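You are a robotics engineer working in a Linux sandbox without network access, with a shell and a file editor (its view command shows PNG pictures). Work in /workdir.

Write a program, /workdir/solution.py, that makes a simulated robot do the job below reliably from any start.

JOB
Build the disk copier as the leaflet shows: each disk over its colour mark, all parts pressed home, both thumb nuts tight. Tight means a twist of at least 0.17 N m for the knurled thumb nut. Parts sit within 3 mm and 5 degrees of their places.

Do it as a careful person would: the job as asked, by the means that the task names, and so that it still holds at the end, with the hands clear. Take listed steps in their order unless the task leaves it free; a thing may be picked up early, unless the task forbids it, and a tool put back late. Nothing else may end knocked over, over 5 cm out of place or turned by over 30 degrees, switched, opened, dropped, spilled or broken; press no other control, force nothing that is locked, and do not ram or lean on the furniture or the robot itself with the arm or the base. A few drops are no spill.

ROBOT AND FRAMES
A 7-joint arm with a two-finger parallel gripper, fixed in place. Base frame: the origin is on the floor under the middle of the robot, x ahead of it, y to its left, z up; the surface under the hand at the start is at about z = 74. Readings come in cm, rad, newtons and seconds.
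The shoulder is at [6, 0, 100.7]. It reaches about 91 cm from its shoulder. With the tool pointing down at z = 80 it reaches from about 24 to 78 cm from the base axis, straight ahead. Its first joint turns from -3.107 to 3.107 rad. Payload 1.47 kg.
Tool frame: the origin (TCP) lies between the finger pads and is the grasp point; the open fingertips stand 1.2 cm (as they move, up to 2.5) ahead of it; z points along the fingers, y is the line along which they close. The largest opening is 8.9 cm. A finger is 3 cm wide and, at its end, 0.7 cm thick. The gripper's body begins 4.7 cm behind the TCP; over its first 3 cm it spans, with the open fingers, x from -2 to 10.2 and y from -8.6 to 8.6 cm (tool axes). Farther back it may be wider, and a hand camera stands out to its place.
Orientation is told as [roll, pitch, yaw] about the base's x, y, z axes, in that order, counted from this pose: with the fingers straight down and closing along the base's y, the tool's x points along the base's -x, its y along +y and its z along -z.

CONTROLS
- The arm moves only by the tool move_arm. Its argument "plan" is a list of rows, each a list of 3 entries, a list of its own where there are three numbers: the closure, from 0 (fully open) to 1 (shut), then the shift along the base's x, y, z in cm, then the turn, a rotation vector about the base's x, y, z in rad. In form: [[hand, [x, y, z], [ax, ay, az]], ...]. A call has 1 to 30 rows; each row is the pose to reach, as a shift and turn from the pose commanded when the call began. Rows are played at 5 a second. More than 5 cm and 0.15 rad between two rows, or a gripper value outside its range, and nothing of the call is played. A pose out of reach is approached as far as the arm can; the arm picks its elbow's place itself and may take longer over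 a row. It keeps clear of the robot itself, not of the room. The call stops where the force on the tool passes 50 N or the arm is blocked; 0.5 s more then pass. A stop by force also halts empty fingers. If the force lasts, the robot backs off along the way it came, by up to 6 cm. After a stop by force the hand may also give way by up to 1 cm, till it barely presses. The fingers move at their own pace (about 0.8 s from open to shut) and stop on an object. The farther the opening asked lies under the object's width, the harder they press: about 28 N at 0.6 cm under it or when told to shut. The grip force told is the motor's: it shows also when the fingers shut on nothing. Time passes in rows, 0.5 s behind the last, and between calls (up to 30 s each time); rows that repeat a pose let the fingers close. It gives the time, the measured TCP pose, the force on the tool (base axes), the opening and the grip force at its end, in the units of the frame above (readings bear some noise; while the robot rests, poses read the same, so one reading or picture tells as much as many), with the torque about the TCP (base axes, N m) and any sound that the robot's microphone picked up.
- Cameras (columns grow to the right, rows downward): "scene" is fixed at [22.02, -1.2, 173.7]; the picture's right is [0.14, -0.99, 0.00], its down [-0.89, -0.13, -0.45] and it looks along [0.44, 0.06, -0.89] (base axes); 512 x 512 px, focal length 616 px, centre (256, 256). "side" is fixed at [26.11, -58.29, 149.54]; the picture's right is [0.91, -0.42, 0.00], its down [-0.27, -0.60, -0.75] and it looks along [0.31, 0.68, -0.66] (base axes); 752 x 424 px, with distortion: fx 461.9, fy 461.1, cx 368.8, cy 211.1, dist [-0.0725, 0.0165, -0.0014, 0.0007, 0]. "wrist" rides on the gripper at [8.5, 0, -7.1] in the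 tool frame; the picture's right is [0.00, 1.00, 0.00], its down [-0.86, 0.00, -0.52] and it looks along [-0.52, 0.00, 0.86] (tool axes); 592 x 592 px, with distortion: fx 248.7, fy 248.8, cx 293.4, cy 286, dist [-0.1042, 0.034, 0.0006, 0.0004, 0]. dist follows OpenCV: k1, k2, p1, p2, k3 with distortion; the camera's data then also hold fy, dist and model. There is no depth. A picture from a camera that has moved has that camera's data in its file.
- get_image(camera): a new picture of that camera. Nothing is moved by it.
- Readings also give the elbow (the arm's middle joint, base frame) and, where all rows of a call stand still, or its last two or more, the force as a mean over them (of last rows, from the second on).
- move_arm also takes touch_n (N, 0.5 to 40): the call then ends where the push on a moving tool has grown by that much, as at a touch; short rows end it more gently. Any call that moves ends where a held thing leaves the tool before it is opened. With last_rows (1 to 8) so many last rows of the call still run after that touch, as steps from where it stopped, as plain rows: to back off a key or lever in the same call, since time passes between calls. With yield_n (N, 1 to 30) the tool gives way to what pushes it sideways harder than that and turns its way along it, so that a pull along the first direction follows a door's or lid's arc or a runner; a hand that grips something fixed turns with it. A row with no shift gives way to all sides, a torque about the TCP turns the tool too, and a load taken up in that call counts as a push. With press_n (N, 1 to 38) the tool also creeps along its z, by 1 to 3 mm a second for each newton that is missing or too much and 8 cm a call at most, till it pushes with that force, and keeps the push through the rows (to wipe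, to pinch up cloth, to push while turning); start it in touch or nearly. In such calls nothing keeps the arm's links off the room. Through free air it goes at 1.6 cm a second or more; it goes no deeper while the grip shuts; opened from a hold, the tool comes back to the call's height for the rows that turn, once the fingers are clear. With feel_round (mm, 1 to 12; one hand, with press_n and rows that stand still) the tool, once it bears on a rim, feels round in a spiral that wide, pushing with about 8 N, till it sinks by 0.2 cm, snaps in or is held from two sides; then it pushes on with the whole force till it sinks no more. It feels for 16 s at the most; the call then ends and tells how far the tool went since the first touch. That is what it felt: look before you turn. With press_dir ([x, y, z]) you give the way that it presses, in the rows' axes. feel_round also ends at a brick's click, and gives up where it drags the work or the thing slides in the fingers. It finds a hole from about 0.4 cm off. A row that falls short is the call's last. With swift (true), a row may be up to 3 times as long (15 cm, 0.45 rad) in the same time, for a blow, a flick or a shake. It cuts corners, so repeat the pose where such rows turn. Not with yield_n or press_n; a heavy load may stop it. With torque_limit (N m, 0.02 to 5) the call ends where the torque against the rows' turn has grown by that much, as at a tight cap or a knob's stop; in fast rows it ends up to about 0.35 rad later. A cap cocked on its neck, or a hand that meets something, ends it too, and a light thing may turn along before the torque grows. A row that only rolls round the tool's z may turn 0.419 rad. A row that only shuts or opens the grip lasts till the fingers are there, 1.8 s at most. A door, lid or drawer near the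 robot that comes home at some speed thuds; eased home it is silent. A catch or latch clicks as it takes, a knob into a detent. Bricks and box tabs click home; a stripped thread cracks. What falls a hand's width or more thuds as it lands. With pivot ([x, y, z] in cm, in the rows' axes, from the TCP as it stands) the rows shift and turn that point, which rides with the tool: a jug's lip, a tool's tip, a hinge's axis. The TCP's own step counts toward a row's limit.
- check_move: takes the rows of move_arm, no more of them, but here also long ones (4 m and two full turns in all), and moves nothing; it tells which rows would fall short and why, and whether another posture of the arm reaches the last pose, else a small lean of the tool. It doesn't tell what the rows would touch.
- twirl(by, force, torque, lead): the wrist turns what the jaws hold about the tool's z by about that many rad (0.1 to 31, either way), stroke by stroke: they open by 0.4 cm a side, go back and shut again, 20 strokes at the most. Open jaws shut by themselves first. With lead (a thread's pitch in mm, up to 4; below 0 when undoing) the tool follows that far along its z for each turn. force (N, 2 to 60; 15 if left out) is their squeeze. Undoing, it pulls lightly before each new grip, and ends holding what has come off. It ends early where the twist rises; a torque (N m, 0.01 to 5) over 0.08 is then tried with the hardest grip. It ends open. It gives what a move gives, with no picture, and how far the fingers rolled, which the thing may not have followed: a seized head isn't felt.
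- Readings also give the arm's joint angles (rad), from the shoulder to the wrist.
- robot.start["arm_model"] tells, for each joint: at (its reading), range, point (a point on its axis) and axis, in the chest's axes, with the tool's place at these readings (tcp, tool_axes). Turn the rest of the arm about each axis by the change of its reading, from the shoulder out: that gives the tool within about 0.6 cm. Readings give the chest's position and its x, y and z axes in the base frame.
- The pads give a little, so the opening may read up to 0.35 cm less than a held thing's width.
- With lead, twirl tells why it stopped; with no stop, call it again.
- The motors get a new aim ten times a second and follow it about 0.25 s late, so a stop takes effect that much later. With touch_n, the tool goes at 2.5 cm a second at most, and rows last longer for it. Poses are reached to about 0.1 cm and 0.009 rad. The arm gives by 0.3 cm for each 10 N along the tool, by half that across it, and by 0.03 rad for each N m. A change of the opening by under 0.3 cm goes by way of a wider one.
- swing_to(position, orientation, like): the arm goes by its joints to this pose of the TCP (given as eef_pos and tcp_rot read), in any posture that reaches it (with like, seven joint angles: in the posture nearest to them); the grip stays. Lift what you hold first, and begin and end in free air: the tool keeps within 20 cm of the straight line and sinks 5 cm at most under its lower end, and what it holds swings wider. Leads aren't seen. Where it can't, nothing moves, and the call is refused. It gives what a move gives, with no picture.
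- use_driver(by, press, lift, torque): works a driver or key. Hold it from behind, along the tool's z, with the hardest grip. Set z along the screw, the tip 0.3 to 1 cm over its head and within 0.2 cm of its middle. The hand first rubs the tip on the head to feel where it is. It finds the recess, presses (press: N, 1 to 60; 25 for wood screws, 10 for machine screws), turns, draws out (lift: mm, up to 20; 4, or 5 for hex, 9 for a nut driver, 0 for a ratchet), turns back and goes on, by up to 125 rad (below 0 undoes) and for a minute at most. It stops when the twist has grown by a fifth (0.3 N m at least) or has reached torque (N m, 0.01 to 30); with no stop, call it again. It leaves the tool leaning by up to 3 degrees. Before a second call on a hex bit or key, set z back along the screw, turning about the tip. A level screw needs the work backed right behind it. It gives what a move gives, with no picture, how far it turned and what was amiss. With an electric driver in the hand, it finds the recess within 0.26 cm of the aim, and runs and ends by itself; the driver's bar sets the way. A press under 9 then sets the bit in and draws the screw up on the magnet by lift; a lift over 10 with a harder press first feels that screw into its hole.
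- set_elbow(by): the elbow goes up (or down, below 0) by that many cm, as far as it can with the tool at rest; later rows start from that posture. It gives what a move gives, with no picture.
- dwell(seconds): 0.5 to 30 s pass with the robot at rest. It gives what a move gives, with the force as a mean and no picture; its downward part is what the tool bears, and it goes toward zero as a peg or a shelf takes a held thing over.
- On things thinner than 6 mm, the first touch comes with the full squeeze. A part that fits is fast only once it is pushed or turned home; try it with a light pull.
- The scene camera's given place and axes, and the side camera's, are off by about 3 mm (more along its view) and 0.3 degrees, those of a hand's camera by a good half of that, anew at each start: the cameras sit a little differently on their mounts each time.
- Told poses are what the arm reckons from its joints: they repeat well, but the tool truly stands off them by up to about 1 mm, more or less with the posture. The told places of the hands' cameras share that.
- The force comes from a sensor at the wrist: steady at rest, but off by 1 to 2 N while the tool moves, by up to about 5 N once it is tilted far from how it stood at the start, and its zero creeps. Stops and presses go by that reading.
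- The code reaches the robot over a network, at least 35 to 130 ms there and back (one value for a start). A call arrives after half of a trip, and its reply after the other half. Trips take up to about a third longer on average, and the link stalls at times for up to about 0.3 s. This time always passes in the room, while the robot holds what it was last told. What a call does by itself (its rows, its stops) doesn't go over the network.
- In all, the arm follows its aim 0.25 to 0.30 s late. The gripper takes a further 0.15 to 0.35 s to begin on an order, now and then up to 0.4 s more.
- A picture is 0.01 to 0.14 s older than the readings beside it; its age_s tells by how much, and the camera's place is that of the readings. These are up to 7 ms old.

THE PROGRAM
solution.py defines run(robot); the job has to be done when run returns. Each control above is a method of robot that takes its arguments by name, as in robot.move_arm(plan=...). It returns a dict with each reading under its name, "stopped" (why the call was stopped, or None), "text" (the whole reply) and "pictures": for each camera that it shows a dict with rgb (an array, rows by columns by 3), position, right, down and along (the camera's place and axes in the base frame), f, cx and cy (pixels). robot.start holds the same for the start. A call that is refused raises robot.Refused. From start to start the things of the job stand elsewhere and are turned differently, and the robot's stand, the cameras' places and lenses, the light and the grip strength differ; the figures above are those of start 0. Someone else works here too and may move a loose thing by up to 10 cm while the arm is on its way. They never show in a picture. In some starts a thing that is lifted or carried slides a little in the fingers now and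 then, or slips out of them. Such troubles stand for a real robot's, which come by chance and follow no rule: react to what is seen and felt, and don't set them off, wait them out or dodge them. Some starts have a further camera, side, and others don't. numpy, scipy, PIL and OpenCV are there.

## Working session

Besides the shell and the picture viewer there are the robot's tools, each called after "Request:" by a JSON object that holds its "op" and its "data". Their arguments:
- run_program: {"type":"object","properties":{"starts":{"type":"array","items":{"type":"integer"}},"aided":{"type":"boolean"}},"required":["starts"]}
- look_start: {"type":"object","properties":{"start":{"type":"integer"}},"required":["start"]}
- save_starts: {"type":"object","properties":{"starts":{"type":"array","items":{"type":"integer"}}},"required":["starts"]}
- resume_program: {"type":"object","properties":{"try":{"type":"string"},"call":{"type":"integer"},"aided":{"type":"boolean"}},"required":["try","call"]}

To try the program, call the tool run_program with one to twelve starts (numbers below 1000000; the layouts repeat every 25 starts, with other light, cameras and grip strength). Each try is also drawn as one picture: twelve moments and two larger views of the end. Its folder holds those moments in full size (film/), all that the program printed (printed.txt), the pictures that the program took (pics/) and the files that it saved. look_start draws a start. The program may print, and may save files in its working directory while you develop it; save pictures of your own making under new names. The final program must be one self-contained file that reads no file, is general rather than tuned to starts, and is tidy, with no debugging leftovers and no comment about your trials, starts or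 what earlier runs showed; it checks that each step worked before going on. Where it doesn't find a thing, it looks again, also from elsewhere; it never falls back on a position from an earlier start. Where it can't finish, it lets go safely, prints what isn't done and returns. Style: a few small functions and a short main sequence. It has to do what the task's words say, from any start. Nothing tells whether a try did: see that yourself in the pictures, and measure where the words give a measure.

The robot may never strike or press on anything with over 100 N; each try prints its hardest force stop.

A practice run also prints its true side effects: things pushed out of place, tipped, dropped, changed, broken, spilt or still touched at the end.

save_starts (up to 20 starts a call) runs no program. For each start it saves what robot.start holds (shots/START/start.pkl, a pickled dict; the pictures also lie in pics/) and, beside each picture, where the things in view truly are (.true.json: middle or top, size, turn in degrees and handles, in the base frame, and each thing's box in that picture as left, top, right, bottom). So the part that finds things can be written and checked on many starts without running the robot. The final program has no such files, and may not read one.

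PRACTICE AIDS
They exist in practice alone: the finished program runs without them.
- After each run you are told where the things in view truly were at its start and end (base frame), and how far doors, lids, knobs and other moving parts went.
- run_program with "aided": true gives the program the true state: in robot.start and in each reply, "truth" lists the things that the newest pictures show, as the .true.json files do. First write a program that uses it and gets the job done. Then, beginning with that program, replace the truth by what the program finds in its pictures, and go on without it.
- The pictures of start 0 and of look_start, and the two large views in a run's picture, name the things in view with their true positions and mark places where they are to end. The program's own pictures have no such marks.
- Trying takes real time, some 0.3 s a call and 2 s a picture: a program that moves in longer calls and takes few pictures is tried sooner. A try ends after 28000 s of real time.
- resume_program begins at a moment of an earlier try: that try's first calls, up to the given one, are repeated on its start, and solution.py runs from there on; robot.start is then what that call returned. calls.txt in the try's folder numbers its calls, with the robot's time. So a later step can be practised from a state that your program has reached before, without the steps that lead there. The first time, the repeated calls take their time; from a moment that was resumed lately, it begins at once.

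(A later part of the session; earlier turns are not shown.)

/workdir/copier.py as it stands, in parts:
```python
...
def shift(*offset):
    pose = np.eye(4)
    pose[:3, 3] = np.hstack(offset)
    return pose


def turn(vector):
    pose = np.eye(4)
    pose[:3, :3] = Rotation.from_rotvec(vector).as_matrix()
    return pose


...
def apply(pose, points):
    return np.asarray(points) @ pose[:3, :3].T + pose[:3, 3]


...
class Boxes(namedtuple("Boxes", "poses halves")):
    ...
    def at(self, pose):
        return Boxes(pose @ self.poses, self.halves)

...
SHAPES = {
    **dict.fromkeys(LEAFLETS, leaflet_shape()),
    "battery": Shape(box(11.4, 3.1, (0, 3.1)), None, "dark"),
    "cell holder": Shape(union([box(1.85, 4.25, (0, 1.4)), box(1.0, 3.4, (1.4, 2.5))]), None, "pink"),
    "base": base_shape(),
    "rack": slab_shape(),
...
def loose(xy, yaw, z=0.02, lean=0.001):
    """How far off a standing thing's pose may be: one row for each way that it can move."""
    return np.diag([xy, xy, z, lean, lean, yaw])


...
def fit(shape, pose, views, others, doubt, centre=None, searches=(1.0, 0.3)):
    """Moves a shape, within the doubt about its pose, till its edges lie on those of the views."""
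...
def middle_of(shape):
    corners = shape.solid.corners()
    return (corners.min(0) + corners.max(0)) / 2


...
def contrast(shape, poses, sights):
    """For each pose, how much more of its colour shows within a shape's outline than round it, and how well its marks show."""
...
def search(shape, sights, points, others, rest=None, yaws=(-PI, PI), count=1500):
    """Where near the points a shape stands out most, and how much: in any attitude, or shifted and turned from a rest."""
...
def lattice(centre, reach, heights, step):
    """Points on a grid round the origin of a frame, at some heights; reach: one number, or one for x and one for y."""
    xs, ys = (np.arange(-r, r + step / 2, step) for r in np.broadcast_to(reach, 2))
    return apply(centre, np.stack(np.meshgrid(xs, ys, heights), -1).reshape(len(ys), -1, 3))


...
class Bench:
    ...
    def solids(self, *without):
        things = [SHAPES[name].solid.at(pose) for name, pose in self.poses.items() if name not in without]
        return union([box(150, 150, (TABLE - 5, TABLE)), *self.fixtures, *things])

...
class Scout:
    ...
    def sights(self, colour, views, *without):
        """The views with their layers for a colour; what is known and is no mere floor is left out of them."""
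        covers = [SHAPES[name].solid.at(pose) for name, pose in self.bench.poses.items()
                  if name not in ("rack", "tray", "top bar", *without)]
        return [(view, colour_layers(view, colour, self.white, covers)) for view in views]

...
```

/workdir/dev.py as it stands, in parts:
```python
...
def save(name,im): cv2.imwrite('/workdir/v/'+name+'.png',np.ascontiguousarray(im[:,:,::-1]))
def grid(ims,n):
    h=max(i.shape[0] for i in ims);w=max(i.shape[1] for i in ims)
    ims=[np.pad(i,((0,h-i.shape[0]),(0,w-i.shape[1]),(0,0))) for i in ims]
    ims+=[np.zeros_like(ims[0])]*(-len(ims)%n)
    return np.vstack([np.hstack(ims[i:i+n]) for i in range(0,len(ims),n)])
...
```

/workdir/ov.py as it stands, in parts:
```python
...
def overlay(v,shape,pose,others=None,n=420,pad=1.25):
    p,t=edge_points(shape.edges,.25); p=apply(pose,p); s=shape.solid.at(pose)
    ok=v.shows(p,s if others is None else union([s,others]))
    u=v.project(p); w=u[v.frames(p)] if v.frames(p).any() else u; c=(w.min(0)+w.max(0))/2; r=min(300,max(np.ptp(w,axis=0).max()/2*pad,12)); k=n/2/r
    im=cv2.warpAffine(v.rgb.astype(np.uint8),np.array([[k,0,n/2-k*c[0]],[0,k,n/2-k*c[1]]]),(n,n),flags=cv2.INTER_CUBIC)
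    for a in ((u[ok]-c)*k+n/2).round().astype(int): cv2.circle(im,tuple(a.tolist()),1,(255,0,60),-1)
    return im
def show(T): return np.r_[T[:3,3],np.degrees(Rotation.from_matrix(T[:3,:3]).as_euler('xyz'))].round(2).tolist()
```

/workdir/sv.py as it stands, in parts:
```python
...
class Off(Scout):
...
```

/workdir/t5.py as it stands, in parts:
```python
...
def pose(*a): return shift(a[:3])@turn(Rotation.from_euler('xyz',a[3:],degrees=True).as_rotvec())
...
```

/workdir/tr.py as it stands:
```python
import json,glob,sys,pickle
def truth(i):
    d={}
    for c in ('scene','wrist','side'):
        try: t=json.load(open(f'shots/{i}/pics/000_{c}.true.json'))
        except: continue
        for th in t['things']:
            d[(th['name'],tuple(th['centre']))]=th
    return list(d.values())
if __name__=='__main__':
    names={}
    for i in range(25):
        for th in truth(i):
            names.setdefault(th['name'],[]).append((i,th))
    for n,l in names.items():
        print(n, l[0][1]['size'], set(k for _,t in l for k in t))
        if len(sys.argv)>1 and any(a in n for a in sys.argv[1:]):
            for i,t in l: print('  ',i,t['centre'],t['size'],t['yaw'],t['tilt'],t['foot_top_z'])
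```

```bash
cd /workdir && cat src/55_scout.py src/60_job.py
```

```text
# ---------------------------------------------------------------- looking round

def viewpoint(target, distance, yaw, lean=0.0):
    """The tool's pose from which the hand's camera has a point in the middle of its picture."""
    return shift(target) @ turn(yaw * Z) @ DOWN @ turn(lean * Y) @ shift(-apply(LENS, distance * Z))


def solve_mount(views, fits, base):
    """The camera's offset and the one pose of the base that agree best with its poses in the views."""
    points = np.array(list(itertools.product((-11, -4, 4, 11), (-4.5, 4.5), (0, 3))) + [(-12, 0, 13), (12, 0, 13)])
    seen = [view.project(apply(pose, points)) for view, pose in zip(views, fits)]

    def poses(x):
        return shift(x[:3]) @ turn(x[3:6]), base @ flat(x[6], x[7], 0, x[8])

    def errors(x):
        mount, pose = poses(x)
        misses = [view.correct(mount).project(apply(pose, points)) - pixels for view, pixels in zip(views, seen)]
        return np.r_[np.ravel(misses), x[:3] / (0.2, 0.2, 0.5), x[3:6] / 0.004]

    return poses(optimize.least_squares(errors, np.zeros(9), loss="soft_l1", f_scale=0.5).x)


def must(stopped):
    if stopped:
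        raise Trouble(f"the arm was stopped: {stopped}")


class Scout:
    """Moves the arm through free air and finds things."""

    def __init__(self, robot):
        self.arm, self.bench, self.white = Arm(robot), Bench(), None
        self.linkage = self.arm.linkage
        self.shoulder = self.linkage.points[0]
        self.held, self.grasp = None, None      # the part in the hand, and its pose in the tool frame
        scene = View(robot.start["pictures"]["scene"])
        self.centre = scene.eye + scene.pose[:3, 2] * (TABLE - scene.eye[2]) / scene.pose[2, 2]

    def carried(self):
        hand = hand_solid(self.arm.opening)
        return union([hand, SHAPES[self.held].solid.at(self.grasp)]) if self.held else hand

    def travel(self, pose):
        must(self.arm.follow(plan_way(self.linkage, self.arm.aim, pose, self.carried(), self.bench.solids(self.held))))
        self.arm.settle()

    def overhead(self, pose):
        """The tool's pose raised till all that it carries is higher than the posts."""
        lowest = span(self.carried().at(pose))[0]
        return raised(self.linkage, pose, pose[2, 3] + TABLE + STUD_TOP + 1.5 - lowest)

    def look_round(self, target, distance, sides, *without):
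        """Views of a point from some sides, told from the way out from the robot, as far as the arm gets there."""
        views, hand, obstacles = [], self.carried(), self.bench.solids(self.held)
        ways = sorted(itertools.product((1, 1.25, 1.5), (0, -0.3, 0.3), (0, 0.25, 0.5, -0.25, -0.45)),
                      key=lambda way: 2 * way[0] + 0.5 * abs(way[1]) + abs(way[2]))
        for side in heading(target - self.shoulder) + np.array(sides):
            poses = np.array([viewpoint(target, k * distance, side + yaw, lean) for k, yaw, lean in ways])
            eyes = (poses @ LENS)[:, :3, 3]
            clear = ray_hits(eyes, target - eyes, self.bench.solids(self.held, *without)) > 0.93
            joints, margins = self.linkage.solve(poses)
            room = np.minimum(gap(poses[:, None] @ hand.poses, hand.halves, obstacles, 3),
                              gap(self.linkage.link_poses(joints), self.linkage.links.halves, obstacles, 3))
            for pose in poses[clear & (margins > 0.1) & (room > 2.9)][:1]:
                self.travel(pose)
                views.append(self.arm.look())
        return views

    def sweep(self, radius):
        """Views from an arc high over the place that the scene camera looks at."""
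        views, height = [], TABLE + 31
        must(self.arm.rise(max(height - self.arm.aim[2, 3], 0)))
        for angle in heading(self.centre - self.shoulder) + 0.3 * np.arange(-3, 4):
            self.travel(flat(*self.shoulder[:2], height, angle) @ flat(radius, 0, 0, PI / 2) @ DOWN)
            views.append(self.arm.look())
        self.white = white_of(views)
        return views

    def sights(self, colour, views, *without):
        """The views with their layers for a colour; what is known and is no mere floor is left out of them."""
        covers = [SHAPES[name].solid.at(pose) for name, pose in self.bench.poses.items()
                  if name not in ("rack", "tray", "top bar", *without)]
        return [(view, colour_layers(view, colour, self.white, covers)) for view in views]

    def colour_order(self, views, places, *without):
        """For each of the disks' colours the place that has it, and how clearly they show."""
        table = np.array([colour_at(places, self.sights(colour, views, *without)).mean(1) for colour in DISK_COLOURS])
        order = optimize.linear_sum_assignment(-table)[1]
        return order, table[range(6), order].mean()

    def refit(self, name, views, doubt, searches=(1.0, 0.3)):
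        if self.held:
            self.bench.poses[self.held] = self.arm.pose @ self.grasp
        return fit(SHAPES[name], self.bench.poses[name], views, self.bench.solids(name), doubt, searches=searches)

    def confirm(self, name, views, doubt):
        """Corrects a thing's pose from the views; it is trouble if they do not show it there."""
        match = self.refit(name, views, doubt)
        if match.share < 0.35:
            raise Trouble(f"the {name} is not where it was")
        self.bench.correct(name, match.pose)

    def sight(self, name, views, slack):
        """Corrects a part's pose from the views, by way of the rack or tray if it stands in one."""
        holder = self.bench.holders.get(name)
        if holder:
            self.confirm(holder, views, loose(slack, 0.05 * slack, 0.001))
            self.confirm(name, views, loose(0.05, 0.002, 0.01, 0.005))
        else:
            self.confirm(name, views, loose(slack, 0.15 * slack))

    def find_standing(self, name, views, centre, reach, floor=TABLE, part=None):
        """The two ways round in which a large flat thing, or a part of it, may stand where its colour shows."""
        shape = SHAPES[name] if part is None else SHAPES[name]._replace(solid=part)
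        points = lattice(centre, reach, [floor - centre[2, 3] + 2 * shape.solid.halves[0, 2]], 1.0)
        pose, merit = search(shape, self.sights(shape.colour, views), points, self.bench.solids(name), shift(floor * Z))
        if merit < 0.35:
            raise Trouble(f"the {name} was not found")
        middle = shape.solid.poses[0]
        return [pose @ middle @ half @ inverse(middle) for half in HALF_TURNS]

    def find_holders(self, views):
        """Finds the tray and the rack, and what stands in their slots."""
        bench, dots = self.bench, np.outer(np.linspace(-0.5, 0.5, 5), Y)
        stick = apply(SLOTS["boot stick"][1], top_of(SHAPES["boot stick"]) + dots)[None]
        tabs = np.array([apply(slot, top_of(SHAPES["red disk"]) + dots) for slot in DISK_SLOTS])
        purple = self.sights("purple", views)
        bench.put("tray", max(self.find_standing("tray", views, shift(self.centre), 55),
                              key=lambda pose: colour_at(apply(pose, stick), purple).mean()))
        bench.put("rack", max(self.find_standing("rack", views, shift(self.centre), 55, part=RACK_FRONT),
                              key=lambda pose: self.colour_order(views, apply(pose, tabs))[1]))
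        for name in ("tray", "rack"):
            self.confirm(name, views, loose(0.6, 0.04, 0.001))
        order, clearness = self.colour_order(views, apply(bench.poses["rack"], tabs))
        if clearness < 0.35:
            raise Trouble("the disks were not found")
        disks = {f"{colour} disk": ("rack", DISK_SLOTS[k]) for colour, k in zip(DISK_COLOURS, order)}
        for name, (holder, slot) in {**SLOTS, **disks}.items():
            bench.put(name, bench.poses[holder] @ slot, holder)

    def find_base(self, views):
        fits = [fit(SHAPES["base"], pose, views, self.bench.solids("base"), loose(0.6, 0.04, 0.001))
                for pose in self.find_standing("base", views, self.bench.middle(), 30)]
        best = max(fits, key=lambda match: match.share + self.colour_order(views, apply(match.pose, MARKS))[1])
        self.bench.put("base", best.pose)

    def find_bar(self, views):
        bench = self.bench
        bench.put("top bar", self.find_standing("top bar", views, bench.middle(), 30, TABLE + RESTS)[0])
        self.confirm("top bar", views, loose(0.6, 0.04))
        bench.fixtures += [box((x - 0.6, x + 0.6), 3, (-RESTS, 0)).at(bench.poses["top bar"]) for x in (-7.75, 7.75)]

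    def find_others(self, names, views):
        """Finds things that are no part of the job, where they are there, so as to keep clear of them."""
        middle = self.bench.middle()
        for name in names:
            shape = SHAPES[name]
            if name in LEAFLETS:
                points, yaws = lattice(middle, 75, [13], 1.5), heading(middle[:3, 0]) + np.array([-0.3, 0.3])
            else:
                points, yaws = lattice(middle @ shift(50, 0, 0), 22, [1.5], 0.7), (-PI, PI)
            self.bench.poses.pop(name, None)
            pose, merit = search(shape, self.sights(shape.colour, views), points, self.bench.solids(), shift(TABLE * Z), yaws)
            if merit > (0.35 if name in LEAFLETS else 0.25):
                self.bench.put(name, pose)

    def calibrate(self):
        """Finds how the hand's camera sits on its mount, from views of the base all round."""
        base = self.bench.poses["base"]
        views = self.look_round(apply(base, 3 * Z), 28, (0.6, 1.8, 3.1, 4.3, 5.5), "base")
        fits = [self.refit("base", [view], loose(0.5, 0.03, 0.3, 0.01)) for view in views]
        clear = [(view, match.pose) for view, match in zip(views, fits) if match.share > 0.4]
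        if len(clear) < 3:
            raise Trouble("the base does not show clearly")
        self.arm.mount, self.bench.poses["base"] = solve_mount(*zip(*clear), base)
        return views

    def guess(self, name, views, barred):
        """The point at which a loose part most likely lies; the bar, on which a dark part hardly shows, gets a search of its own."""
        shape, bar, others = SHAPES[name], self.bench.poses["top bar"], union([self.bench.solids(), *barred])
        sights = self.sights(shape.colour, views)
        found = [search(shape, sights, lattice(self.bench.middle() @ shift(12, -4, 0), (43, 32), (0.7, 1.7, 2.7), 0.7), others)]
        if name == "power module":
            found.append(search(shape, sights, lattice(bar, (13, 2.4), [1.5], 0.3), others, shift(0, 0, bar[2, 3] + 0.6)))
        return apply(max(found, key=lambda entry: entry[1])[0], middle_of(shape))

    def identify(self, names, spot, views):
        """Which of some parts of one colour lies at a spot, and how; None if none of them does."""
        sights, solids = self.sights(SHAPES[names[0]].colour, views), self.bench.solids()
        starts = lattice(shift(spot + 0.6 * Z), 0.7, [0], 0.7).reshape(-1, 3)
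        floors = np.unique((starts[:, 2] - ray_hits(starts, -Z, solids)).round(1))
        found = {name: locate(SHAPES[name], spot, sights, solids, floors) for name in names}
        best = max(found, key=lambda name: found[name][0])
        return (best, found[best][1]) if found[best][0] > 1.15 else None

    def find_loose(self, names, views):
        """Finds parts that lie about, by their colours in the views, and makes sure of each from close by."""
        missing, barred = list(names), []
        while missing and len(barred) < 6:
            shape = SHAPES[missing[0]]
            spot = self.guess(missing[0], views, barred)
            close = self.look_round(spot, 17 + shape.solid.halves.max(), (0.8, 2.4, 3.9, 5.5))
            alike = [name for name in missing if SHAPES[name].colour == shape.colour and name != NUTS[NUTS[0] in missing]]
            found = self.identify(alike, spot, close) if close else None
            if found:
                self.bench.put(*found)
                missing.remove(found[0])
            else:
                barred.append(box(1.5, 1.5, 5).at(shift(spot)))
                views = close + self.overview()
        if missing:
            raise Trouble(f"the {missing[0]} was not found")

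    def overview(self):
        """Views of the whole bench from above."""
        places = apply(self.bench.middle(), [(-4, -12, 0), (-4, 10, 0), (16, 10, 0), (36, 12, 0), (36, -12, 0), (16, -14, 0)])
        return [view for k, place in enumerate(places) for view in self.look_round(place + 3 * Z, 32, [(0.7, -0.7)[k % 2]])]

    def survey(self):
        """Finds all the things of the job."""
        self.arm.open(WIDEST)
        views = self.sweep(56)
        for find in (self.find_holders, self.find_base, self.find_bar):
            find(views)
        self.find_others(LEAFLETS, views)
        close = self.calibrate()
        order, clearness = self.colour_order(close, apply(self.bench.poses["base"], MARKS), "base")
        if clearness < 0.3:
            raise Trouble("the colour marks do not show")
        for colour, k in zip(DISK_COLOURS, order):
            self.bench.seats[f"{colour} disk"] = SEATS[f"{colour} disk"]._replace(x=DISK_X[k])
        views += close
        views = [view.correct(self.arm.mount) for view in views] + self.overview()
        for name in ("tray", "rack", "top bar"):
            self.confirm(name, views, loose(0.3, 0.02, 0.001))
        self.find_others(("battery", "cell holder"), views)
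        slot = self.bench.poses["tray"] @ FAN_SLOT
        if colour_at(lattice(slot, (0, 2), (3, 4, 5), 1), self.sights("black", views)).mean() > 0.55:
            self.bench.put("fan", slot, "tray")
        self.find_loose([name for name in LOOSE if name not in self.bench.poses], views)


# ---------------------------------------------------------------- the job

NUDGES = [(r * np.cos(a), r * np.sin(a)) for r, a in zip(0.1 * np.sqrt(np.arange(14)), 2.4 * np.arange(14))]


class Job(Scout):
    """Handles the parts."""

    def pick(self, name, plan):
        """Looks at a part from above and from close by, and lifts it with the planned grasp."""
        arm, poses = self.arm, self.bench.poses
        self.travel(self.overhead(poses[name] @ plan.tool))
        arm.open(plan.width + REACH_IN)
        far = arm.look()
        self.sight(name, [far], 0.3)
        grip = poses[name] @ plan.tool
        self.travel(shift(0, 0, span(SHAPES[name].solid.at(poses[name]))[1] + 1 - apply(grip, 2.6 * Z)[2]) @ grip)
        self.sight(name, [far, arm.look()], 0.15)
        must(arm.move(poses[name] @ plan.tool, 1.0, touch_n=6))
        arm.open(0)
        if abs(arm.opening - plan.width) > 0.4:
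            raise Trouble(f"the fingers missed the {name}")
        error = inverse(poses[name] @ plan.tool) @ arm.pose
        tool = plan.tool @ shift(error[:3, 3] * (1, 0, 1)) @ turn(rotation_between(np.eye(4), error) * Y)
        self.held, self.grasp, self.width = name, inverse(tool), arm.opening
        self.bench.holders[name] = None
        must(arm.rise(2.5, 0.8))

    def check_grasp(self, view):
        """Finds where the part is in the fingers, in case it has slid or swung."""
        shape, tool = SHAPES[self.held], self.arm.pose
        side, closing, along = tool[:3, :3].T
        ways = np.array([[*0.04 * closing, 0, 0, 0], [*0.04 * side, 0, 0, 0], [0, 0, 0.04, *0.005 * along],
                         [0, 0, 0.6, 0, 0, 0], [*0.3 * side, 0, 0, 0], [0, 0, 0, *0.1 * closing]])
        still, slid, swung = (fit(shape, tool @ self.grasp, [view], self.bench.solids(self.held), ways[:count],
                                  apply(tool, 1.5 * Z)) for count in (3, 4, 6))
        if swung.share > max(1.35 * still.share, 1.35 * slid.share, 0.5):
            self.grasp = inverse(tool) @ swung.pose
        elif slid.share > 1.12 * still.share:
            self.slide((slid.pose - tool @ self.grasp)[2, 3])
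        return still, slid, swung

    def slide(self, rise):
        self.grasp = inverse(self.arm.pose) @ shift(0, 0, rise) @ self.arm.pose @ self.grasp

    def aim_at(self, holder, doubt):
        """Looks at the held part and at what it is to go into, unless it hides that."""
        view = self.arm.look()
        self.check_grasp(view)
        if self.held != "top bar":
            self.confirm(holder, [view], loose(doubt, 0.05 * doubt, 0.001))

    def lower(self, holder, place, depth, snaps, beyond=0.6):
        """Carries the held part to a place in a holder's frame, and lets it down a slot of that depth."""
        arm, poses, heard = self.arm, self.bench.poses, self.arm.snaps

        def tool(height, nudge=(0, 0)):
            return poses[holder] @ shift(nudge, height) @ place @ inverse(self.grasp)

        def height():
            return (arm.pose @ self.grasp - poses[holder] @ place)[2, 3]

        def touch(nudge):
            arm.move(tool(depth + 1.5, nudge), touch_n=6)
            return arm.move(tool(depth - 0.7, nudge), 0.25, touch_n=4)

        def goes_in(nudge, slack):
            if not touch(nudge) and height() > 1:
                arm.rise(0.7 - height(), 0.4, touch_n=8)
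            if height() < 0.9 and arm.snaps == heard:
                arm.rise(-height() - beyond, 0.15, touch_n=12 if snaps else 5)
            if arm.snaps > heard or height() < slack:
                return True
            must(arm.rise(depth + 1.5 - height(), 1.5))
            return False

        self.travel(self.overhead(tool(depth)))
        self.aim_at(holder, 0.3)
        self.travel(tool(depth + 1.5))
        self.aim_at(holder, 0.1)
        if goes_in((0, 0), 0.2):
            return
        if depth > 1 and touch((0, 0.7 * np.sign(place[1, 3] + 0.1))):
            self.slide(depth - height())
            must(arm.rise(1.5))
        for nudge in NUDGES:
            if depth < 1:
                self.aim_at(holder, 0.1)
            if goes_in(nudge, np.clip(depth - 0.7, 0.2, 0.9)):
                return
        raise Trouble(f"the {self.held} does not go in")

    def release(self, pose, holder=None):
        name, self.held = self.held, None
        self.arm.open(self.arm.opening + LET_GO)
        self.bench.put(name, pose, holder)
        must(self.arm.rise(span(SHAPES[name].solid.at(pose))[1] + 2 - apply(self.arm.aim, 2.6 * Z)[2], 1.5))

    def press(self, name):
        """Presses on a part's top with the shut fingertips; tells how far above its seat it stays."""
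        arm, top = self.arm, apply(self.bench.poses[name], top_of(SHAPES[name]))
        tools = np.array([self.bench.seat(name) @ turn(k * PI / 4 * Z) @ DOWN @ turn(lean * axis)
                          for k in range(8) for axis in (X, Y) for lean in np.arange(-4, 5) * 0.12])
        tips = box(1.5, 0.7, (fingertip(0), fingertip(0))).corners() @ tools[:, :3, :3].swapaxes(1, 2)
        lowest = tips[..., 2:] < tips[..., 2:].min(1, keepdims=True) + 0.01
        tools[:, :3, 3] = top - (tips * lowest).sum(1) / lowest.sum(1)
        costs = tightness(self.linkage, tools, hand_solid(0), 3, self.bench.solids(name)) + lean_cost(tools)
        if costs.min() == np.inf:
            raise Trouble(f"the fingers cannot press the {name}")
        tool = tools[np.argmin(costs + 0.1 * np.linalg.norm(rotation_between(arm.aim, tools), axis=1))]
        arm.open(0)
        self.travel(shift(0, 0, 2.5) @ tool)
        arm.rise(-3, 0.3, touch_n=4)
        arm.rise(-2.5, 0.15, touch_n=20)
        left = arm.pose[2, 3] - tool[2, 3]
        must(arm.move(shift(0, 0, 2.5) @ tool))
        return left

    def plan_fitting(self, name):
        """The plan that takes a part straight to its seat, its place there, and how early it is left."""
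        seat, shape = SEATS[name], SHAPES[name]
        choices = [(flat(*seat[:4]) @ alike, early) for alike in shape.alike for early in ((0, 1.3) if "disk" in name else (0,))]
        goals = np.array([self.bench.poses["base"] @ shift(0, 0, early) @ place for place, early in choices])
        grasps = turning_grasps() if name in NUTS else grasps_of(name)
        plan = plan_carry(self.linkage, self.bench, name, grasps, goals, [1.5 * early for _, early in choices],
                          seat.mouth - seat.z + 2)
        return plan, *choices[plan.goal or 0]

    def insert(self, name, plan, place, early):
        seat, heard = SEATS[name], self.arm.snaps
        self.pick(name, plan)
        self.lower("base", shift(0, 0, early) @ place, seat.mouth - seat.z - early, seat.snaps and not early, 0 if early else 0.6)
        self.release(self.bench.poses["base"] @ place, "base")
        if seat.snaps and self.arm.snaps == heard:
            self.press(name)

    def set_aside(self, name):
        """Stands a part on a free spot, upright if that can be done and else on its side."""
        shape, shoulder = SHAPES[name], self.linkage.points[0]
        spots = free_spots(self.bench, name, shoulder)
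        sides = [turn(k * PI / 2 * axis) for k in (-1, 1) for axis in (X, Y)]
        for attitudes in ([np.eye(4)], sides):
            goals = np.array([resting(shape, spot, turn(k * PI / 4 * Z) @ attitude)
                              for spot in spots for k in range(8) for attitude in attitudes])
            facing_away = (goals[:, :2, 2] * unit((goals[:, :3, 3] - shoulder)[:, :2])).sum(1)
            plan = plan_carry(self.linkage, self.bench, name, grasps_of(name), goals, 3 + 3 * facing_away, 3)
            if plan.cost < np.inf:
                self.pick(name, plan)
                return self.set_down(goals[plan.goal])
        raise Trouble(f"the fingers cannot get at the {name}")

    def set_down(self, pose):
        name, arm = self.held, self.arm
        self.travel(shift(0, 0, 1.5) @ pose @ inverse(self.grasp))
        self.check_grasp(arm.look())
        arm.move(shift(0, 0, -0.7) @ pose @ inverse(self.grasp), 0.25, touch_n=3)
        self.release(pose)
        self.sight(name, [arm.look()], 0.4)
```

```bash
cd /workdir && cat dx.py sv.py t27.py solution.py lg.sh build.sh dv.py tw.py; cat dev.py ov.py
```

```text
"""dev: logging Job"""
import sys; sys.path.insert(0,'/workdir')
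from tw import *
import copier
from dv import Log
from ov import show
import pickle,traceback,time,os
from tr import truth
KEY={'power module':'black power module','heat sink':'gold heat sink','fan':'square case fan','boot stick':'purple boot stick','dust filter':'white dust filter','base':'disk copier base','top bar':'top bar'}
def key(n): return KEY.get(n) or ('copier memory module' if 'memory' in n else 'ribbed guide wall' if 'wall' in n else n+' caddy')
def start_no():
    try: return int(os.getcwd().split('start')[-1].split('_')[0])
    except Exception: return None
def layout():
    d=os.getcwd(); n=start_no(); os.chdir('/workdir')
    try: return truth(n%25)
    finally: os.chdir(d)
class J(Job):
    def __init__(s,R):
        Job.__init__(s,R); s.R=R; s.say=R.say; s.looks=[]; s.npic=0; look=s.arm.look
        def look2():
            v=look(); s.npic+=1; v.k=s.npic; return v
        s.arm.look=look2; loc=copier.locate
        def locate2(shape,spot,sights,*a):
            t=time.process_time(); r=loc(shape,spot,sights,*a); n=[k for k in SHAPES if SHAPES[k] is shape][0]
            s.say('locate',n,spot.round(1),len(sights),round(r[0],2),show(r[1]),*s.true(n,r[1]),'cpu',round(time.process_time()-t,1))
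            s.looks.append((n,spot,[v.k for v,_ in sights],dict(s.bench.poses),list(s.bench.fixtures),s.arm.mount,s.white,r)); pickle.dump(s.looks,open('looks.pkl','wb')); return r
        copier.locate=locate2
    def true(s,n,pose):
        c=apply(pose,middle_of(SHAPES[n])); l=[t for t in s.R.truth or [] if t['name']==key(n)]
        if not l: return ()
        t=min(l,key=lambda t:np.linalg.norm(t['centre']-c)); return 'T',(t['centre']-c).round(2).tolist(),'yaw',round(float(np.degrees(wrap(2*(np.radians(t['yaw'])-heading(pose[:3,0])))/2)),1),'tilt',t['tilt']
    def refit(s,n,v,d,*a,**k):
        m=Job.refit(s,n,v,d,*a,**k); s.say('refit',n,show(inverse(s.bench.poses[n])@m.pose),round(m.share,2),m.count,*s.true(n,m.pose)); return m
    def colour_order(s,*a):
        r=Job.colour_order(s,*a); s.say('order',r[0],round(r[1],2)); return r
    def check_grasp(s,v):
        g=s.grasp; m=Job.check_grasp(s,v); s.say('inhand',show(inverse(g)@s.grasp) if g is not s.grasp else 'same',[round(x.share,2) for x in m or ()],'TAKEN' if g is not s.grasp else '',*s.true(s.held,s.arm.pose@s.grasp))
    def lower(s,h,p,*a,**k):
        Job.lower(s,h,p,*a,**k); s.say('lowered',show(inverse(s.bench.poses[h]@p)@s.arm.pose@s.grasp))
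    def slide(s,r): s.say('slide',round(r,2)); Job.slide(s,r)
    def press(s,n):
        r=Job.press(s,n); s.say('pressed',r); return r
    def dump(s,f='state.pkl'): pickle.dump((s.bench,s.arm.mount,s.arm.aim,s.arm.closure,s.held,s.grasp,s.white),open(f,'wb'))
    def load(s,f): s.bench,s.arm.mount,s.arm.aim,s.arm.closure,s.held,s.grasp,s.white=pickle.load(open(f,'rb')); s.arm.sure=False
def runner(main):
    def run(robot):
        R=Log(robot)
        try: main(R,R.say)
        except Exception: R.say(traceback.format_exc())
        R.say('cpu',round(time.process_time()))
    return run
"""survey data set"""
from tw import *
from tr import truth
import dev
STARTS=[102,131,158,111,138,165,116,142,103,130,162,123]
def wview(p,opening=8.88):
    v=View(p); tool=v.told@inverse(LENS); h=hand_solid(opening)
    return View(p,Boxes(h.poses[:-2],h.halves[:-2]).at(tool))
def views(s,run='018'): return [wview(p) for p in dev.pics(f'{run}_start{s}')[1:]]
import pickle,glob
class Off(Scout):
    def __init__(s,run):
        s.d=glob.glob(f'/workdir/runs/{run}')[0]; s.looks=pickle.load(open(s.d+'/looks.pkl','rb')); s.held=None
        n,spot,ks,poses,fx,s.mount,s.white,r=s.looks[0]
        s.all=[wview(p).correct(s.mount) for p in dev.pics(run)]; s.views=s.all[1:min(ks)]
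        s.bench=Bench(); s.at(0)
        s.T=truth(int(s.d.split('start')[1])%25)
    def at(s,i):
        n,spot,ks,poses,fx,_,_,r=s.looks[i]; s.bench.poses=dict(poses); s.bench.fixtures=list(fx); return n,spot,[s.all[k] for k in ks],r
from sv import *
import sys,time
from ov import show
import dx,copier
def tr(o,n,pose):
    o.R=type('R',(),{'truth':o.T}); return dx.J.true(o,n,pose)
for s in sys.argv[2:]:
    o=Off(f'{sys.argv[1]}_start{s}'); print('==',s); t=time.time()
    o.find_others(("battery","cell holder"),o.views); F=o.bench.middle()
    print({n:show(inverse(F)@o.bench.poses[n]) for n in ("battery","cell holder") if n in o.bench.poses},round(time.time()-t,1))
    closes={tuple(l[2]):l[1] for l in o.looks}
    missing=["fan","power module","heat sink",*NUTS]; loc=copier.locate
    def l2(shape,*a):
        r=loc(shape,*a); n=[k for k in SHAPES if SHAPES[k] is shape][0]; print('     ',n,round(r[0],2),show(r[1]),*tr(o,n,r[1])); return r
    copier.locate=l2; barred=[]
    while missing and len(barred)<3:
        t=time.time(); spot=o.guess(missing[0],o.views,barred); ks=min(closes,key=lambda k:np.linalg.norm(closes[k]-spot)); d=np.linalg.norm(closes[ks]-spot)
        print('  ',missing[0],spot.round(1),'close looks',round(d,1),round(time.time()-t,1))
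        alike=[name for name in missing if SHAPES[name].colour == SHAPES[missing[0]].colour and name != NUTS[NUTS[0] in missing]]
        f=o.identify(alike,spot,[o.all[k] for k in ks] if d<5 else o.views[7:])
        if f: o.bench.put(*f); missing.remove(f[0])
        else: barred.append(box(1.5,1.5,5).at(shift(spot)))
    copier.locate=loc
import sys; sys.path.insert(0,'/workdir')
from dx import *
def main(R,say):
    R.truth=layout(); j=J(R)
    try: j.survey()
    finally:
        j.dump()
        for n,p in j.bench.poses.items(): say('AT',n,show(p),*j.true(n,p))
run=runner(main)
#!/bin/sh
# condensed log: lg.sh run_start [from-pattern]
grep -v -e "pic wrist" -e "swing_to" -e "truth has" runs/$1*/log.txt | awk '!/move_arm \{.n.:/ || /stopped|heard/' | sed -e "s/move_arm //; s/'//g; s/press_dir: \[0, 0, -1\], //; s/; the commanded pose is now the measured one//; s/stopped in row/row/; s/the tool went since the first touch/went/; s/stops so far: [0-9]*, the hardest at [0-9]* N//; s/T   n o n e//; s/, /,/g; s/ t [0-9.]* / /" | cut -c1-330
#!/bin/sh
cd /workdir; cat src/[0-9]*.py > copier.py
"""dev: logging robot proxy"""
import sys,time,numpy as np
STD=('time_s','eef_pos','tcp_rot','contact_force','ft_torque','opening','grasp_force','joint angles','elbow','chest position','chest axes','mean force')
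class Log:
    def __init__(s,robot):
        s.r=robot; s.start=robot.start; s.Refused=robot.Refused; s.n=0; s.f=open('log.txt','w'); s.truth=robot.start.get('truth')
    def hook(s,t): pass
    def say(s,*a): print(*a,file=s.f,flush=True)
    def __getattr__(s,name):
        def call(**kw):
            r=getattr(s.r,name)(**kw); s.n+=1
            if r.get('truth'): s.truth=r['truth']; s.hook(s.truth)
            if name=='get_image': s.say(f'  #{s.n} pic',kw['camera']); return r
            extra=[l for l in r['text'].split('\n') if l.strip() and l.split(':')[0] not in STD and not l.startswith('joints allow')]
            k={a:b for a,b in kw.items() if a not in('plan','position','orientation','like')}
            if 'plan' in kw: k['n']=len(kw['plan']); k['d']=np.round(kw['plan'][-1][1],2).tolist()
            s.say(f'  #{s.n}',name,k,'t',r.get('time_s'),r.get('eef_pos'),'F',r.get('contact_force'),'M',r.get('ft_torque'),'o',r.get('opening'),r.get('grasp_force'),*[e[:260].replace('the force on the tool changed by as much as was asked; the commanded pose now lies on','touch')[:(28 if 'changed by as much' in e and 'touch_n' in kw else 400)] for e in extra])
            return r
        return call
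"""bench from truth"""
from copier import *
D=np.radians
def bench_from(things):
    b=Bench(); P=b.poses; by={}
    for t in things: by.setdefault(t['name'],[]).append(t)
    def up(t): return flat(*t['centre'][:2],t['foot_top_z'][0],D(t['yaw']))
    P['base']=up(by['disk copier base'][0]); P['top bar']=up(by['top bar'][0])
    w=[up(t) for t in by['ribbed guide wall']]; w.sort(key=lambda T:-(T[:3,1]@T[:3,3]))
    P['rack']=w[0]@shift(0,0.2,0)@inverse(SLOTS['back wall'][1])
    m=[up(t) for t in by['copier memory module']]; m.sort(key=lambda T:(T[:3,0]@T[:3,3]))
    P['tray']=m[0]@inverse(SLOTS['inner memory'][1])
    for n,(h,s) in SLOTS.items(): b.put(n,P[h]@s,h)
    for c,s in zip('orange white green red blue yellow'.split(),DISK_SLOTS): b.put(c+' disk',P['rack']@s,'rack')
    for n,k in (('fan','square case fan'),('heat sink','gold heat sink'),('power module','black power module')):
        if k not in by: continue
        t=by[k][0]; P[n]=up(t)
        if t['tilt']>20:
            h=t['foot_top_z'][1]-t['foot_top_z'][0]
            P[n]=flat(*t['centre'],D(t['yaw']))@turn(PI/2*(X if abs(h-3)<.15 else Y))@shift(-middle_of(SHAPES[n]))
    bar=P['top bar']; yaw=heading(P['rack'][:3,0])
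    b.fixtures=[box((x-.6,x+.6),3,(-1.2,0)).at(bar) for x in (-7.75,7.75)]
    b.fixtures.append(box(80,(0,1),(0,30)).at(flat(*bar[:2,3],74,yaw)@shift(0,8.5,0)@turn(-.51*X)))
    return b
"""dev helpers: pictures, projection, triangulation"""
import numpy as np, cv2, json, glob
from scipy.spatial.transform import Rotation as Rot
from scipy.optimize import least_squares
np.set_printoptions(precision=3,suppress=True,linewidth=160)
def loadpic(path):
    d=json.load(open(path[:-4]+'.json'))
    d={k:(np.array(v,float) if isinstance(v,list) else v) for k,v in d.items()}
    d['rgb']=cv2.imread(path)[:,:,::-1].copy(); d['path']=path
    return d
def axes(p):
    u,_,vt=np.linalg.svd(np.array([p['right'],p['down'],p['along']])); return u@vt
def KD(p): return np.array([[p['f'],0,p['cx']],[0,p.get('fy',p['f']),p['cy']],[0,0,1]]),np.array(p.get('dist',np.zeros(5)),float)
def proj(p,X):
    c=(np.asarray(X,float)-p['position'])@axes(p).T
    x,y=c[...,0]/c[...,2],c[...,1]/c[...,2]; K,(k1,k2,p1,p2,k3)=KD(p); r=x*x+y*y
    g=1+r*(k1+r*(k2+r*k3))
    return np.stack([K[0,0]*(x*g+2*p1*x*y+p2*(r+2*x*x))+K[0,2],K[1,1]*(y*g+p1*(r+2*y*y)+2*p2*x*y)+K[1,2]],-1)
def ray(p,uv):
    K,D=KD(p)
    n=cv2.undistortPointsIter(np.asarray(uv,float).reshape(-1,1,2),K,D,None,None,(3,50,1e-9)).reshape(-1,2)
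    d=np.c_[n,np.ones(len(n))]@axes(p); return d/np.linalg.norm(d,axis=1)[:,None]
def onz(p,uv,z):
    d=ray(p,uv); return p['position']+d*((z-p['position'][2])/d[:,2])[:,None]
def tri(ps,uvs):
    A=np.zeros((3,3));b=np.zeros(3)
    for p,uv in zip(ps,uvs):
        d=ray(p,uv)[0];M=np.eye(3)-np.outer(d,d);A+=M;b+=M@p['position']
    return np.linalg.solve(A,b)
def rect(p,o,ex,ey,xr,yr,s):
    """plane picture; x right, y up; s px per cm"""
    xs=np.arange(xr[0],xr[1],1/s); ys=np.arange(yr[1],yr[0],-1/s)
    X=np.asarray(o,float)+xs[None,:,None]*np.asarray(ex,float)+ys[:,None,None]*np.asarray(ey,float)
    uv=proj(p,X).astype(np.float32)
    return cv2.remap(p['rgb'],uv[...,0],uv[...,1],cv2.INTER_CUBIC)
def ticks(im,xr,yr,s,step=1):
    im=np.ascontiguousarray(im)
    for x in np.arange(np.ceil(xr[0]/step)*step,xr[1],step):
        u=int(round((x-xr[0])*s)); cv2.putText(im,f'{x:g}',(u+2,12),0,0.4,(255,0,255),1)
        for y in np.arange(np.ceil(yr[0]/step)*step,yr[1],step):
            v=int(round((yr[1]-y)*s)); cv2.drawMarker(im,(u,v),(255,0,255),0,5,1)
    for y in np.arange(np.ceil(yr[0]/step)*step,yr[1],step):
        cv2.putText(im,f'{y:g}',(2,int(round((yr[1]-y)*s))-2),0,0.4,(255,0,255),1)
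    return im
def save(name,im): cv2.imwrite('/workdir/v/'+name+'.png',np.ascontiguousarray(im[:,:,::-1]))
def grid(ims,n):
    h=max(i.shape[0] for i in ims);w=max(i.shape[1] for i in ims)
    ims=[np.pad(i,((0,h-i.shape[0]),(0,w-i.shape[1]),(0,0))) for i in ims]
    ims+=[np.zeros_like(ims[0])]*(-len(ims)%n)
    return np.vstack([np.hstack(ims[i:i+n]) for i in range(0,len(ims),n)])
def pics(run,cam='wrist'): return [loadpic(f) for f in sorted(glob.glob(f'/workdir/runs/{run}*/pics/*_{cam}.png'))]
def logpics(run):
    """call number in log.txt -> picture path"""
    d=glob.glob(f'/workdir/runs/{run}*')[0]
    ns=[int(l.split()[0][1:]) for l in open(d+'/log.txt') if ' pic ' in l and l.startswith('  #')]
    fs=sorted((f for f in glob.glob(d+'/pics/*.png') if not f.split('/')[-1].startswith('000')),key=lambda f:int(f.split('/')[-1].split('_')[0]))
    return dict(zip(ns,fs))
def sheet(run,ns,n=3,crop=(120,470,120,470),k=1.7,name='a'):
    L=logpics(run); out=[]
    for i in ns:
        im=cv2.resize(loadpic(L[i])['rgb'][crop[0]:crop[1],crop[2]:crop[3]],None,fx=k,fy=k,interpolation=cv2.INTER_CUBIC)
        cv2.putText(im,str(i),(4,18),0,.6,(255,255,0),2); out.append(im)
    save(name,grid(out,n))
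from copier import *
import dev
def overlay(v,shape,pose,others=None,n=420,pad=1.25):
    p,t=edge_points(shape.edges,.25); p=apply(pose,p); s=shape.solid.at(pose)
    ok=v.shows(p,s if others is None else union([s,others]))
    u=v.project(p); w=u[v.frames(p)] if v.frames(p).any() else u; c=(w.min(0)+w.max(0))/2; r=min(300,max(np.ptp(w,axis=0).max()/2*pad,12)); k=n/2/r
    im=cv2.warpAffine(v.rgb.astype(np.uint8),np.array([[k,0,n/2-k*c[0]],[0,k,n/2-k*c[1]]]),(n,n),flags=cv2.INTER_CUBIC)
    for a in ((u[ok]-c)*k+n/2).round().astype(int): cv2.circle(im,tuple(a.tolist()),1,(255,0,60),-1)
    return im
def show(T): return np.r_[T[:3,3],np.degrees(Rotation.from_matrix(T[:3,:3]).as_euler('xyz'))].round(2).tolist()
```

```bash
cd /workdir && ./build.sh && cat t28.py t29.py | head -60; time python t27.py 019 211
```

```text
from sv import *
from ov import *
np.set_printoptions(precision=2,suppress=True,linewidth=200)
o=Off('019_start202'); o.find_others(("battery",),o.views); F=o.bench.middle()
p,m=search(SHAPES['cell holder'],o.sights('pink',o.views),lattice(F@shift(50,0,0),22,[1.5],.7),o.bench.solids(),shift(0,0,74)); print(show(inverse(F)@p),m)
T=bench_from(o.T); P=T.poses['power module']; sh=SHAPES['power module']
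S=o.sights('black',o.views); print('truth',contrast(sh,P[None],S), np.array([contrast(sh,P[None],[x])[0].round(2) for x in S]))
o.bench.put('fan',T.poses['fan']); S=o.sights('black',o.views)
pts=lattice(F@shift(12,4,0),36,(.7,1.7,2.7),.7)
for k in range(4):
    p,m=search(sh,S,pts,o.bench.solids()); print(show(inverse(F)@p),m); o.bench.fixtures.append(box(2,2,5).at(shift(p[:3,3])))
print(show(inverse(F)@P),colour_at(apply(P,[[[0,0,.9]]]),S),(colour_at(pts,S)>.4).sum(),(colour_at(pts,S)>.6).sum())
from sv import *
o=Off('019_start202'); T=bench_from(o.T); P=T.poses['power module']; c=apply(P,[0,0,.9]); out=[];o2=[]
for v,L in o.sights('black',o.views):
    if v.frames(c[None])[0] and len(out)<9:
        u=v.project(c); k=200/(9*249/np.linalg.norm(c-v.eye)); M=np.array([[k,0,100-k*u[0]],[0,k,100-k*u[1]]])
        w=lambda im:cv2.warpAffine(im,M,(200,200),flags=cv2.INTER_LINEAR)
        if sample(L,u[None,None])[0,0,1]<.5: continue
        out.append(np.clip(w(v.rgb)*1.4,0,255).astype(np.uint8)); l=w(L); o2.append((np.dstack([l[...,0],l[...,0],np.maximum(l[...,0],.5*(1-l[...,1]))])*255).astype(np.uint8))
dev.save('a',dev.grid(out+o2,len(out)))
== 211
{'battery': [54.54, -8.45, 0.0, 0.0, 0.0, -0.56], 'cell holder': [37.03, -7.81, 0.0, 0.0, 0.0, -0.99]} 6.6
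   fan [ 43.4 -11.   76.7] close looks 0.1 1.9
      fan 1.61 [43.42, -10.97, 74.0, 0.0, -0.01, -155.93] T [0.08, 0.07, -0.0] yaw -0.1 tilt 0
      power module 0.96 [45.14, -12.27, 75.5, -90.0, -0.0, 113.76] T [31.38, -21.57, 0.1] yaw -88.8 tilt 44
   power module [ 75.  -34.2  75.9] close looks 0.9 3.9
      power module 1.23 [74.65, -33.58, 75.43, -27.62, -41.91, 152.55] T [0.77, -0.01, -0.42] yaw 52.4 tilt 44
   heat sink [ 60.  -32.2  76.5] close looks 0.1 2.0
      heat sink 1.57 [60.06, -32.1, 75.81, -0.0, 0.0, 118.42] T [0.04, 0.0, -0.01] yaw 0.6 tilt 0
      left nut 1.29 [59.2, -32.41, 76.91, 90.0, 0.0, 131.61]
   left nut [ 48.3 -24.3  76.4] close looks 0.1 8.9
      left nut 2.28 [48.2, -24.27, 75.81, -0.0, -0.0, 1.26]
   right nut [ 61.6 -15.8  74.6] close looks 0.1 7.9
      right nut 2.29 [61.67, -15.7, 74.01, 0.0, 0.0, 167.25]
real	0m57.734s
user	1m1.431s
sys	0m2.307s
```

```bash
cd /workdir && cat > t30.py <<'E'
from sv import *
from ov import *
import copier,time
o=Off('019_start211')
for i in range(len(o.looks)):
    n,spot,vs,r=o.at(i)
    if n=='power module' and np.linalg.norm(spot[:2]-[75,-34])<3: break
print(n,spot,r[0],show(r[1]))
sh=SHAPES[n]; S=o.sights('black',vs); others=o.bench.solids()
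P=shift(75.38,-33.66,75.02)@turn(Rotation.from_euler('xyz',[-43.9,.5,-155.6],degrees=True).as_rotvec())
m=fit(sh,r[1],vs,others,loose(.15,.1,.15,.1)); print(show(m.pose),m.share,contrast(sh,m.pose[None],S))
P=m.pose; mid=middle_of(sh); print(apply(P,mid))
for k in range(6):
    rng=np.random.default_rng
    np.random.default_rng=lambda s=0,k=k:rng(k+1)
    t=time.time(); p,me=search(sh,S,lattice(shift(spot),1.5,(-.5,0,.5),.3),others,count=1000); np.random.default_rng=rng
    print(show(p),apply(p,mid),round(me,2),round(time.time()-t,1))
dev.save('a',dev.grid([overlay(v,sh,P,n=300,pad=2) for v in vs]+[overlay(v,sh,p,n=300,pad=2) for v in vs],len(vs)))
E
python t30.py
```

```text
power module [ 75.64  -34.533  75.408] 1.6273859610026111 [75.38, -33.66, 75.02, 44.04, -0.5, 24.46]
[75.37, -33.66, 75.03, 44.18, -0.28, 24.51] 0.8616030925776849 [1.068]
[ 75.63  -34.231  75.672]
[75.12, -33.42, 75.1, -12.95, -34.24, 109.61] [ 75.091 -33.952  75.828] 0.81 0.4
[75.78, -33.98, 74.68, 29.97, -6.02, 20.03] [ 75.853 -34.435  75.45 ] 0.89 0.4
[75.23, -33.97, 74.6, -34.07, -3.05, -145.23] [ 75.552 -34.358  75.343] 1.01 0.4
[75.73, -33.51, 74.94, -43.64, 8.6, -168.8] [ 75.757 -34.142  75.583] 1.01 0.4
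[75.31, -33.63, 74.87, 35.04, -17.94, 90.1] [ 75.831 -33.858  75.571] 0.8 0.4
[75.23, -33.95, 75.2, -34.26, -1.62, -139.58] [ 75.575 -34.323  75.944] 0.97 0.4
```

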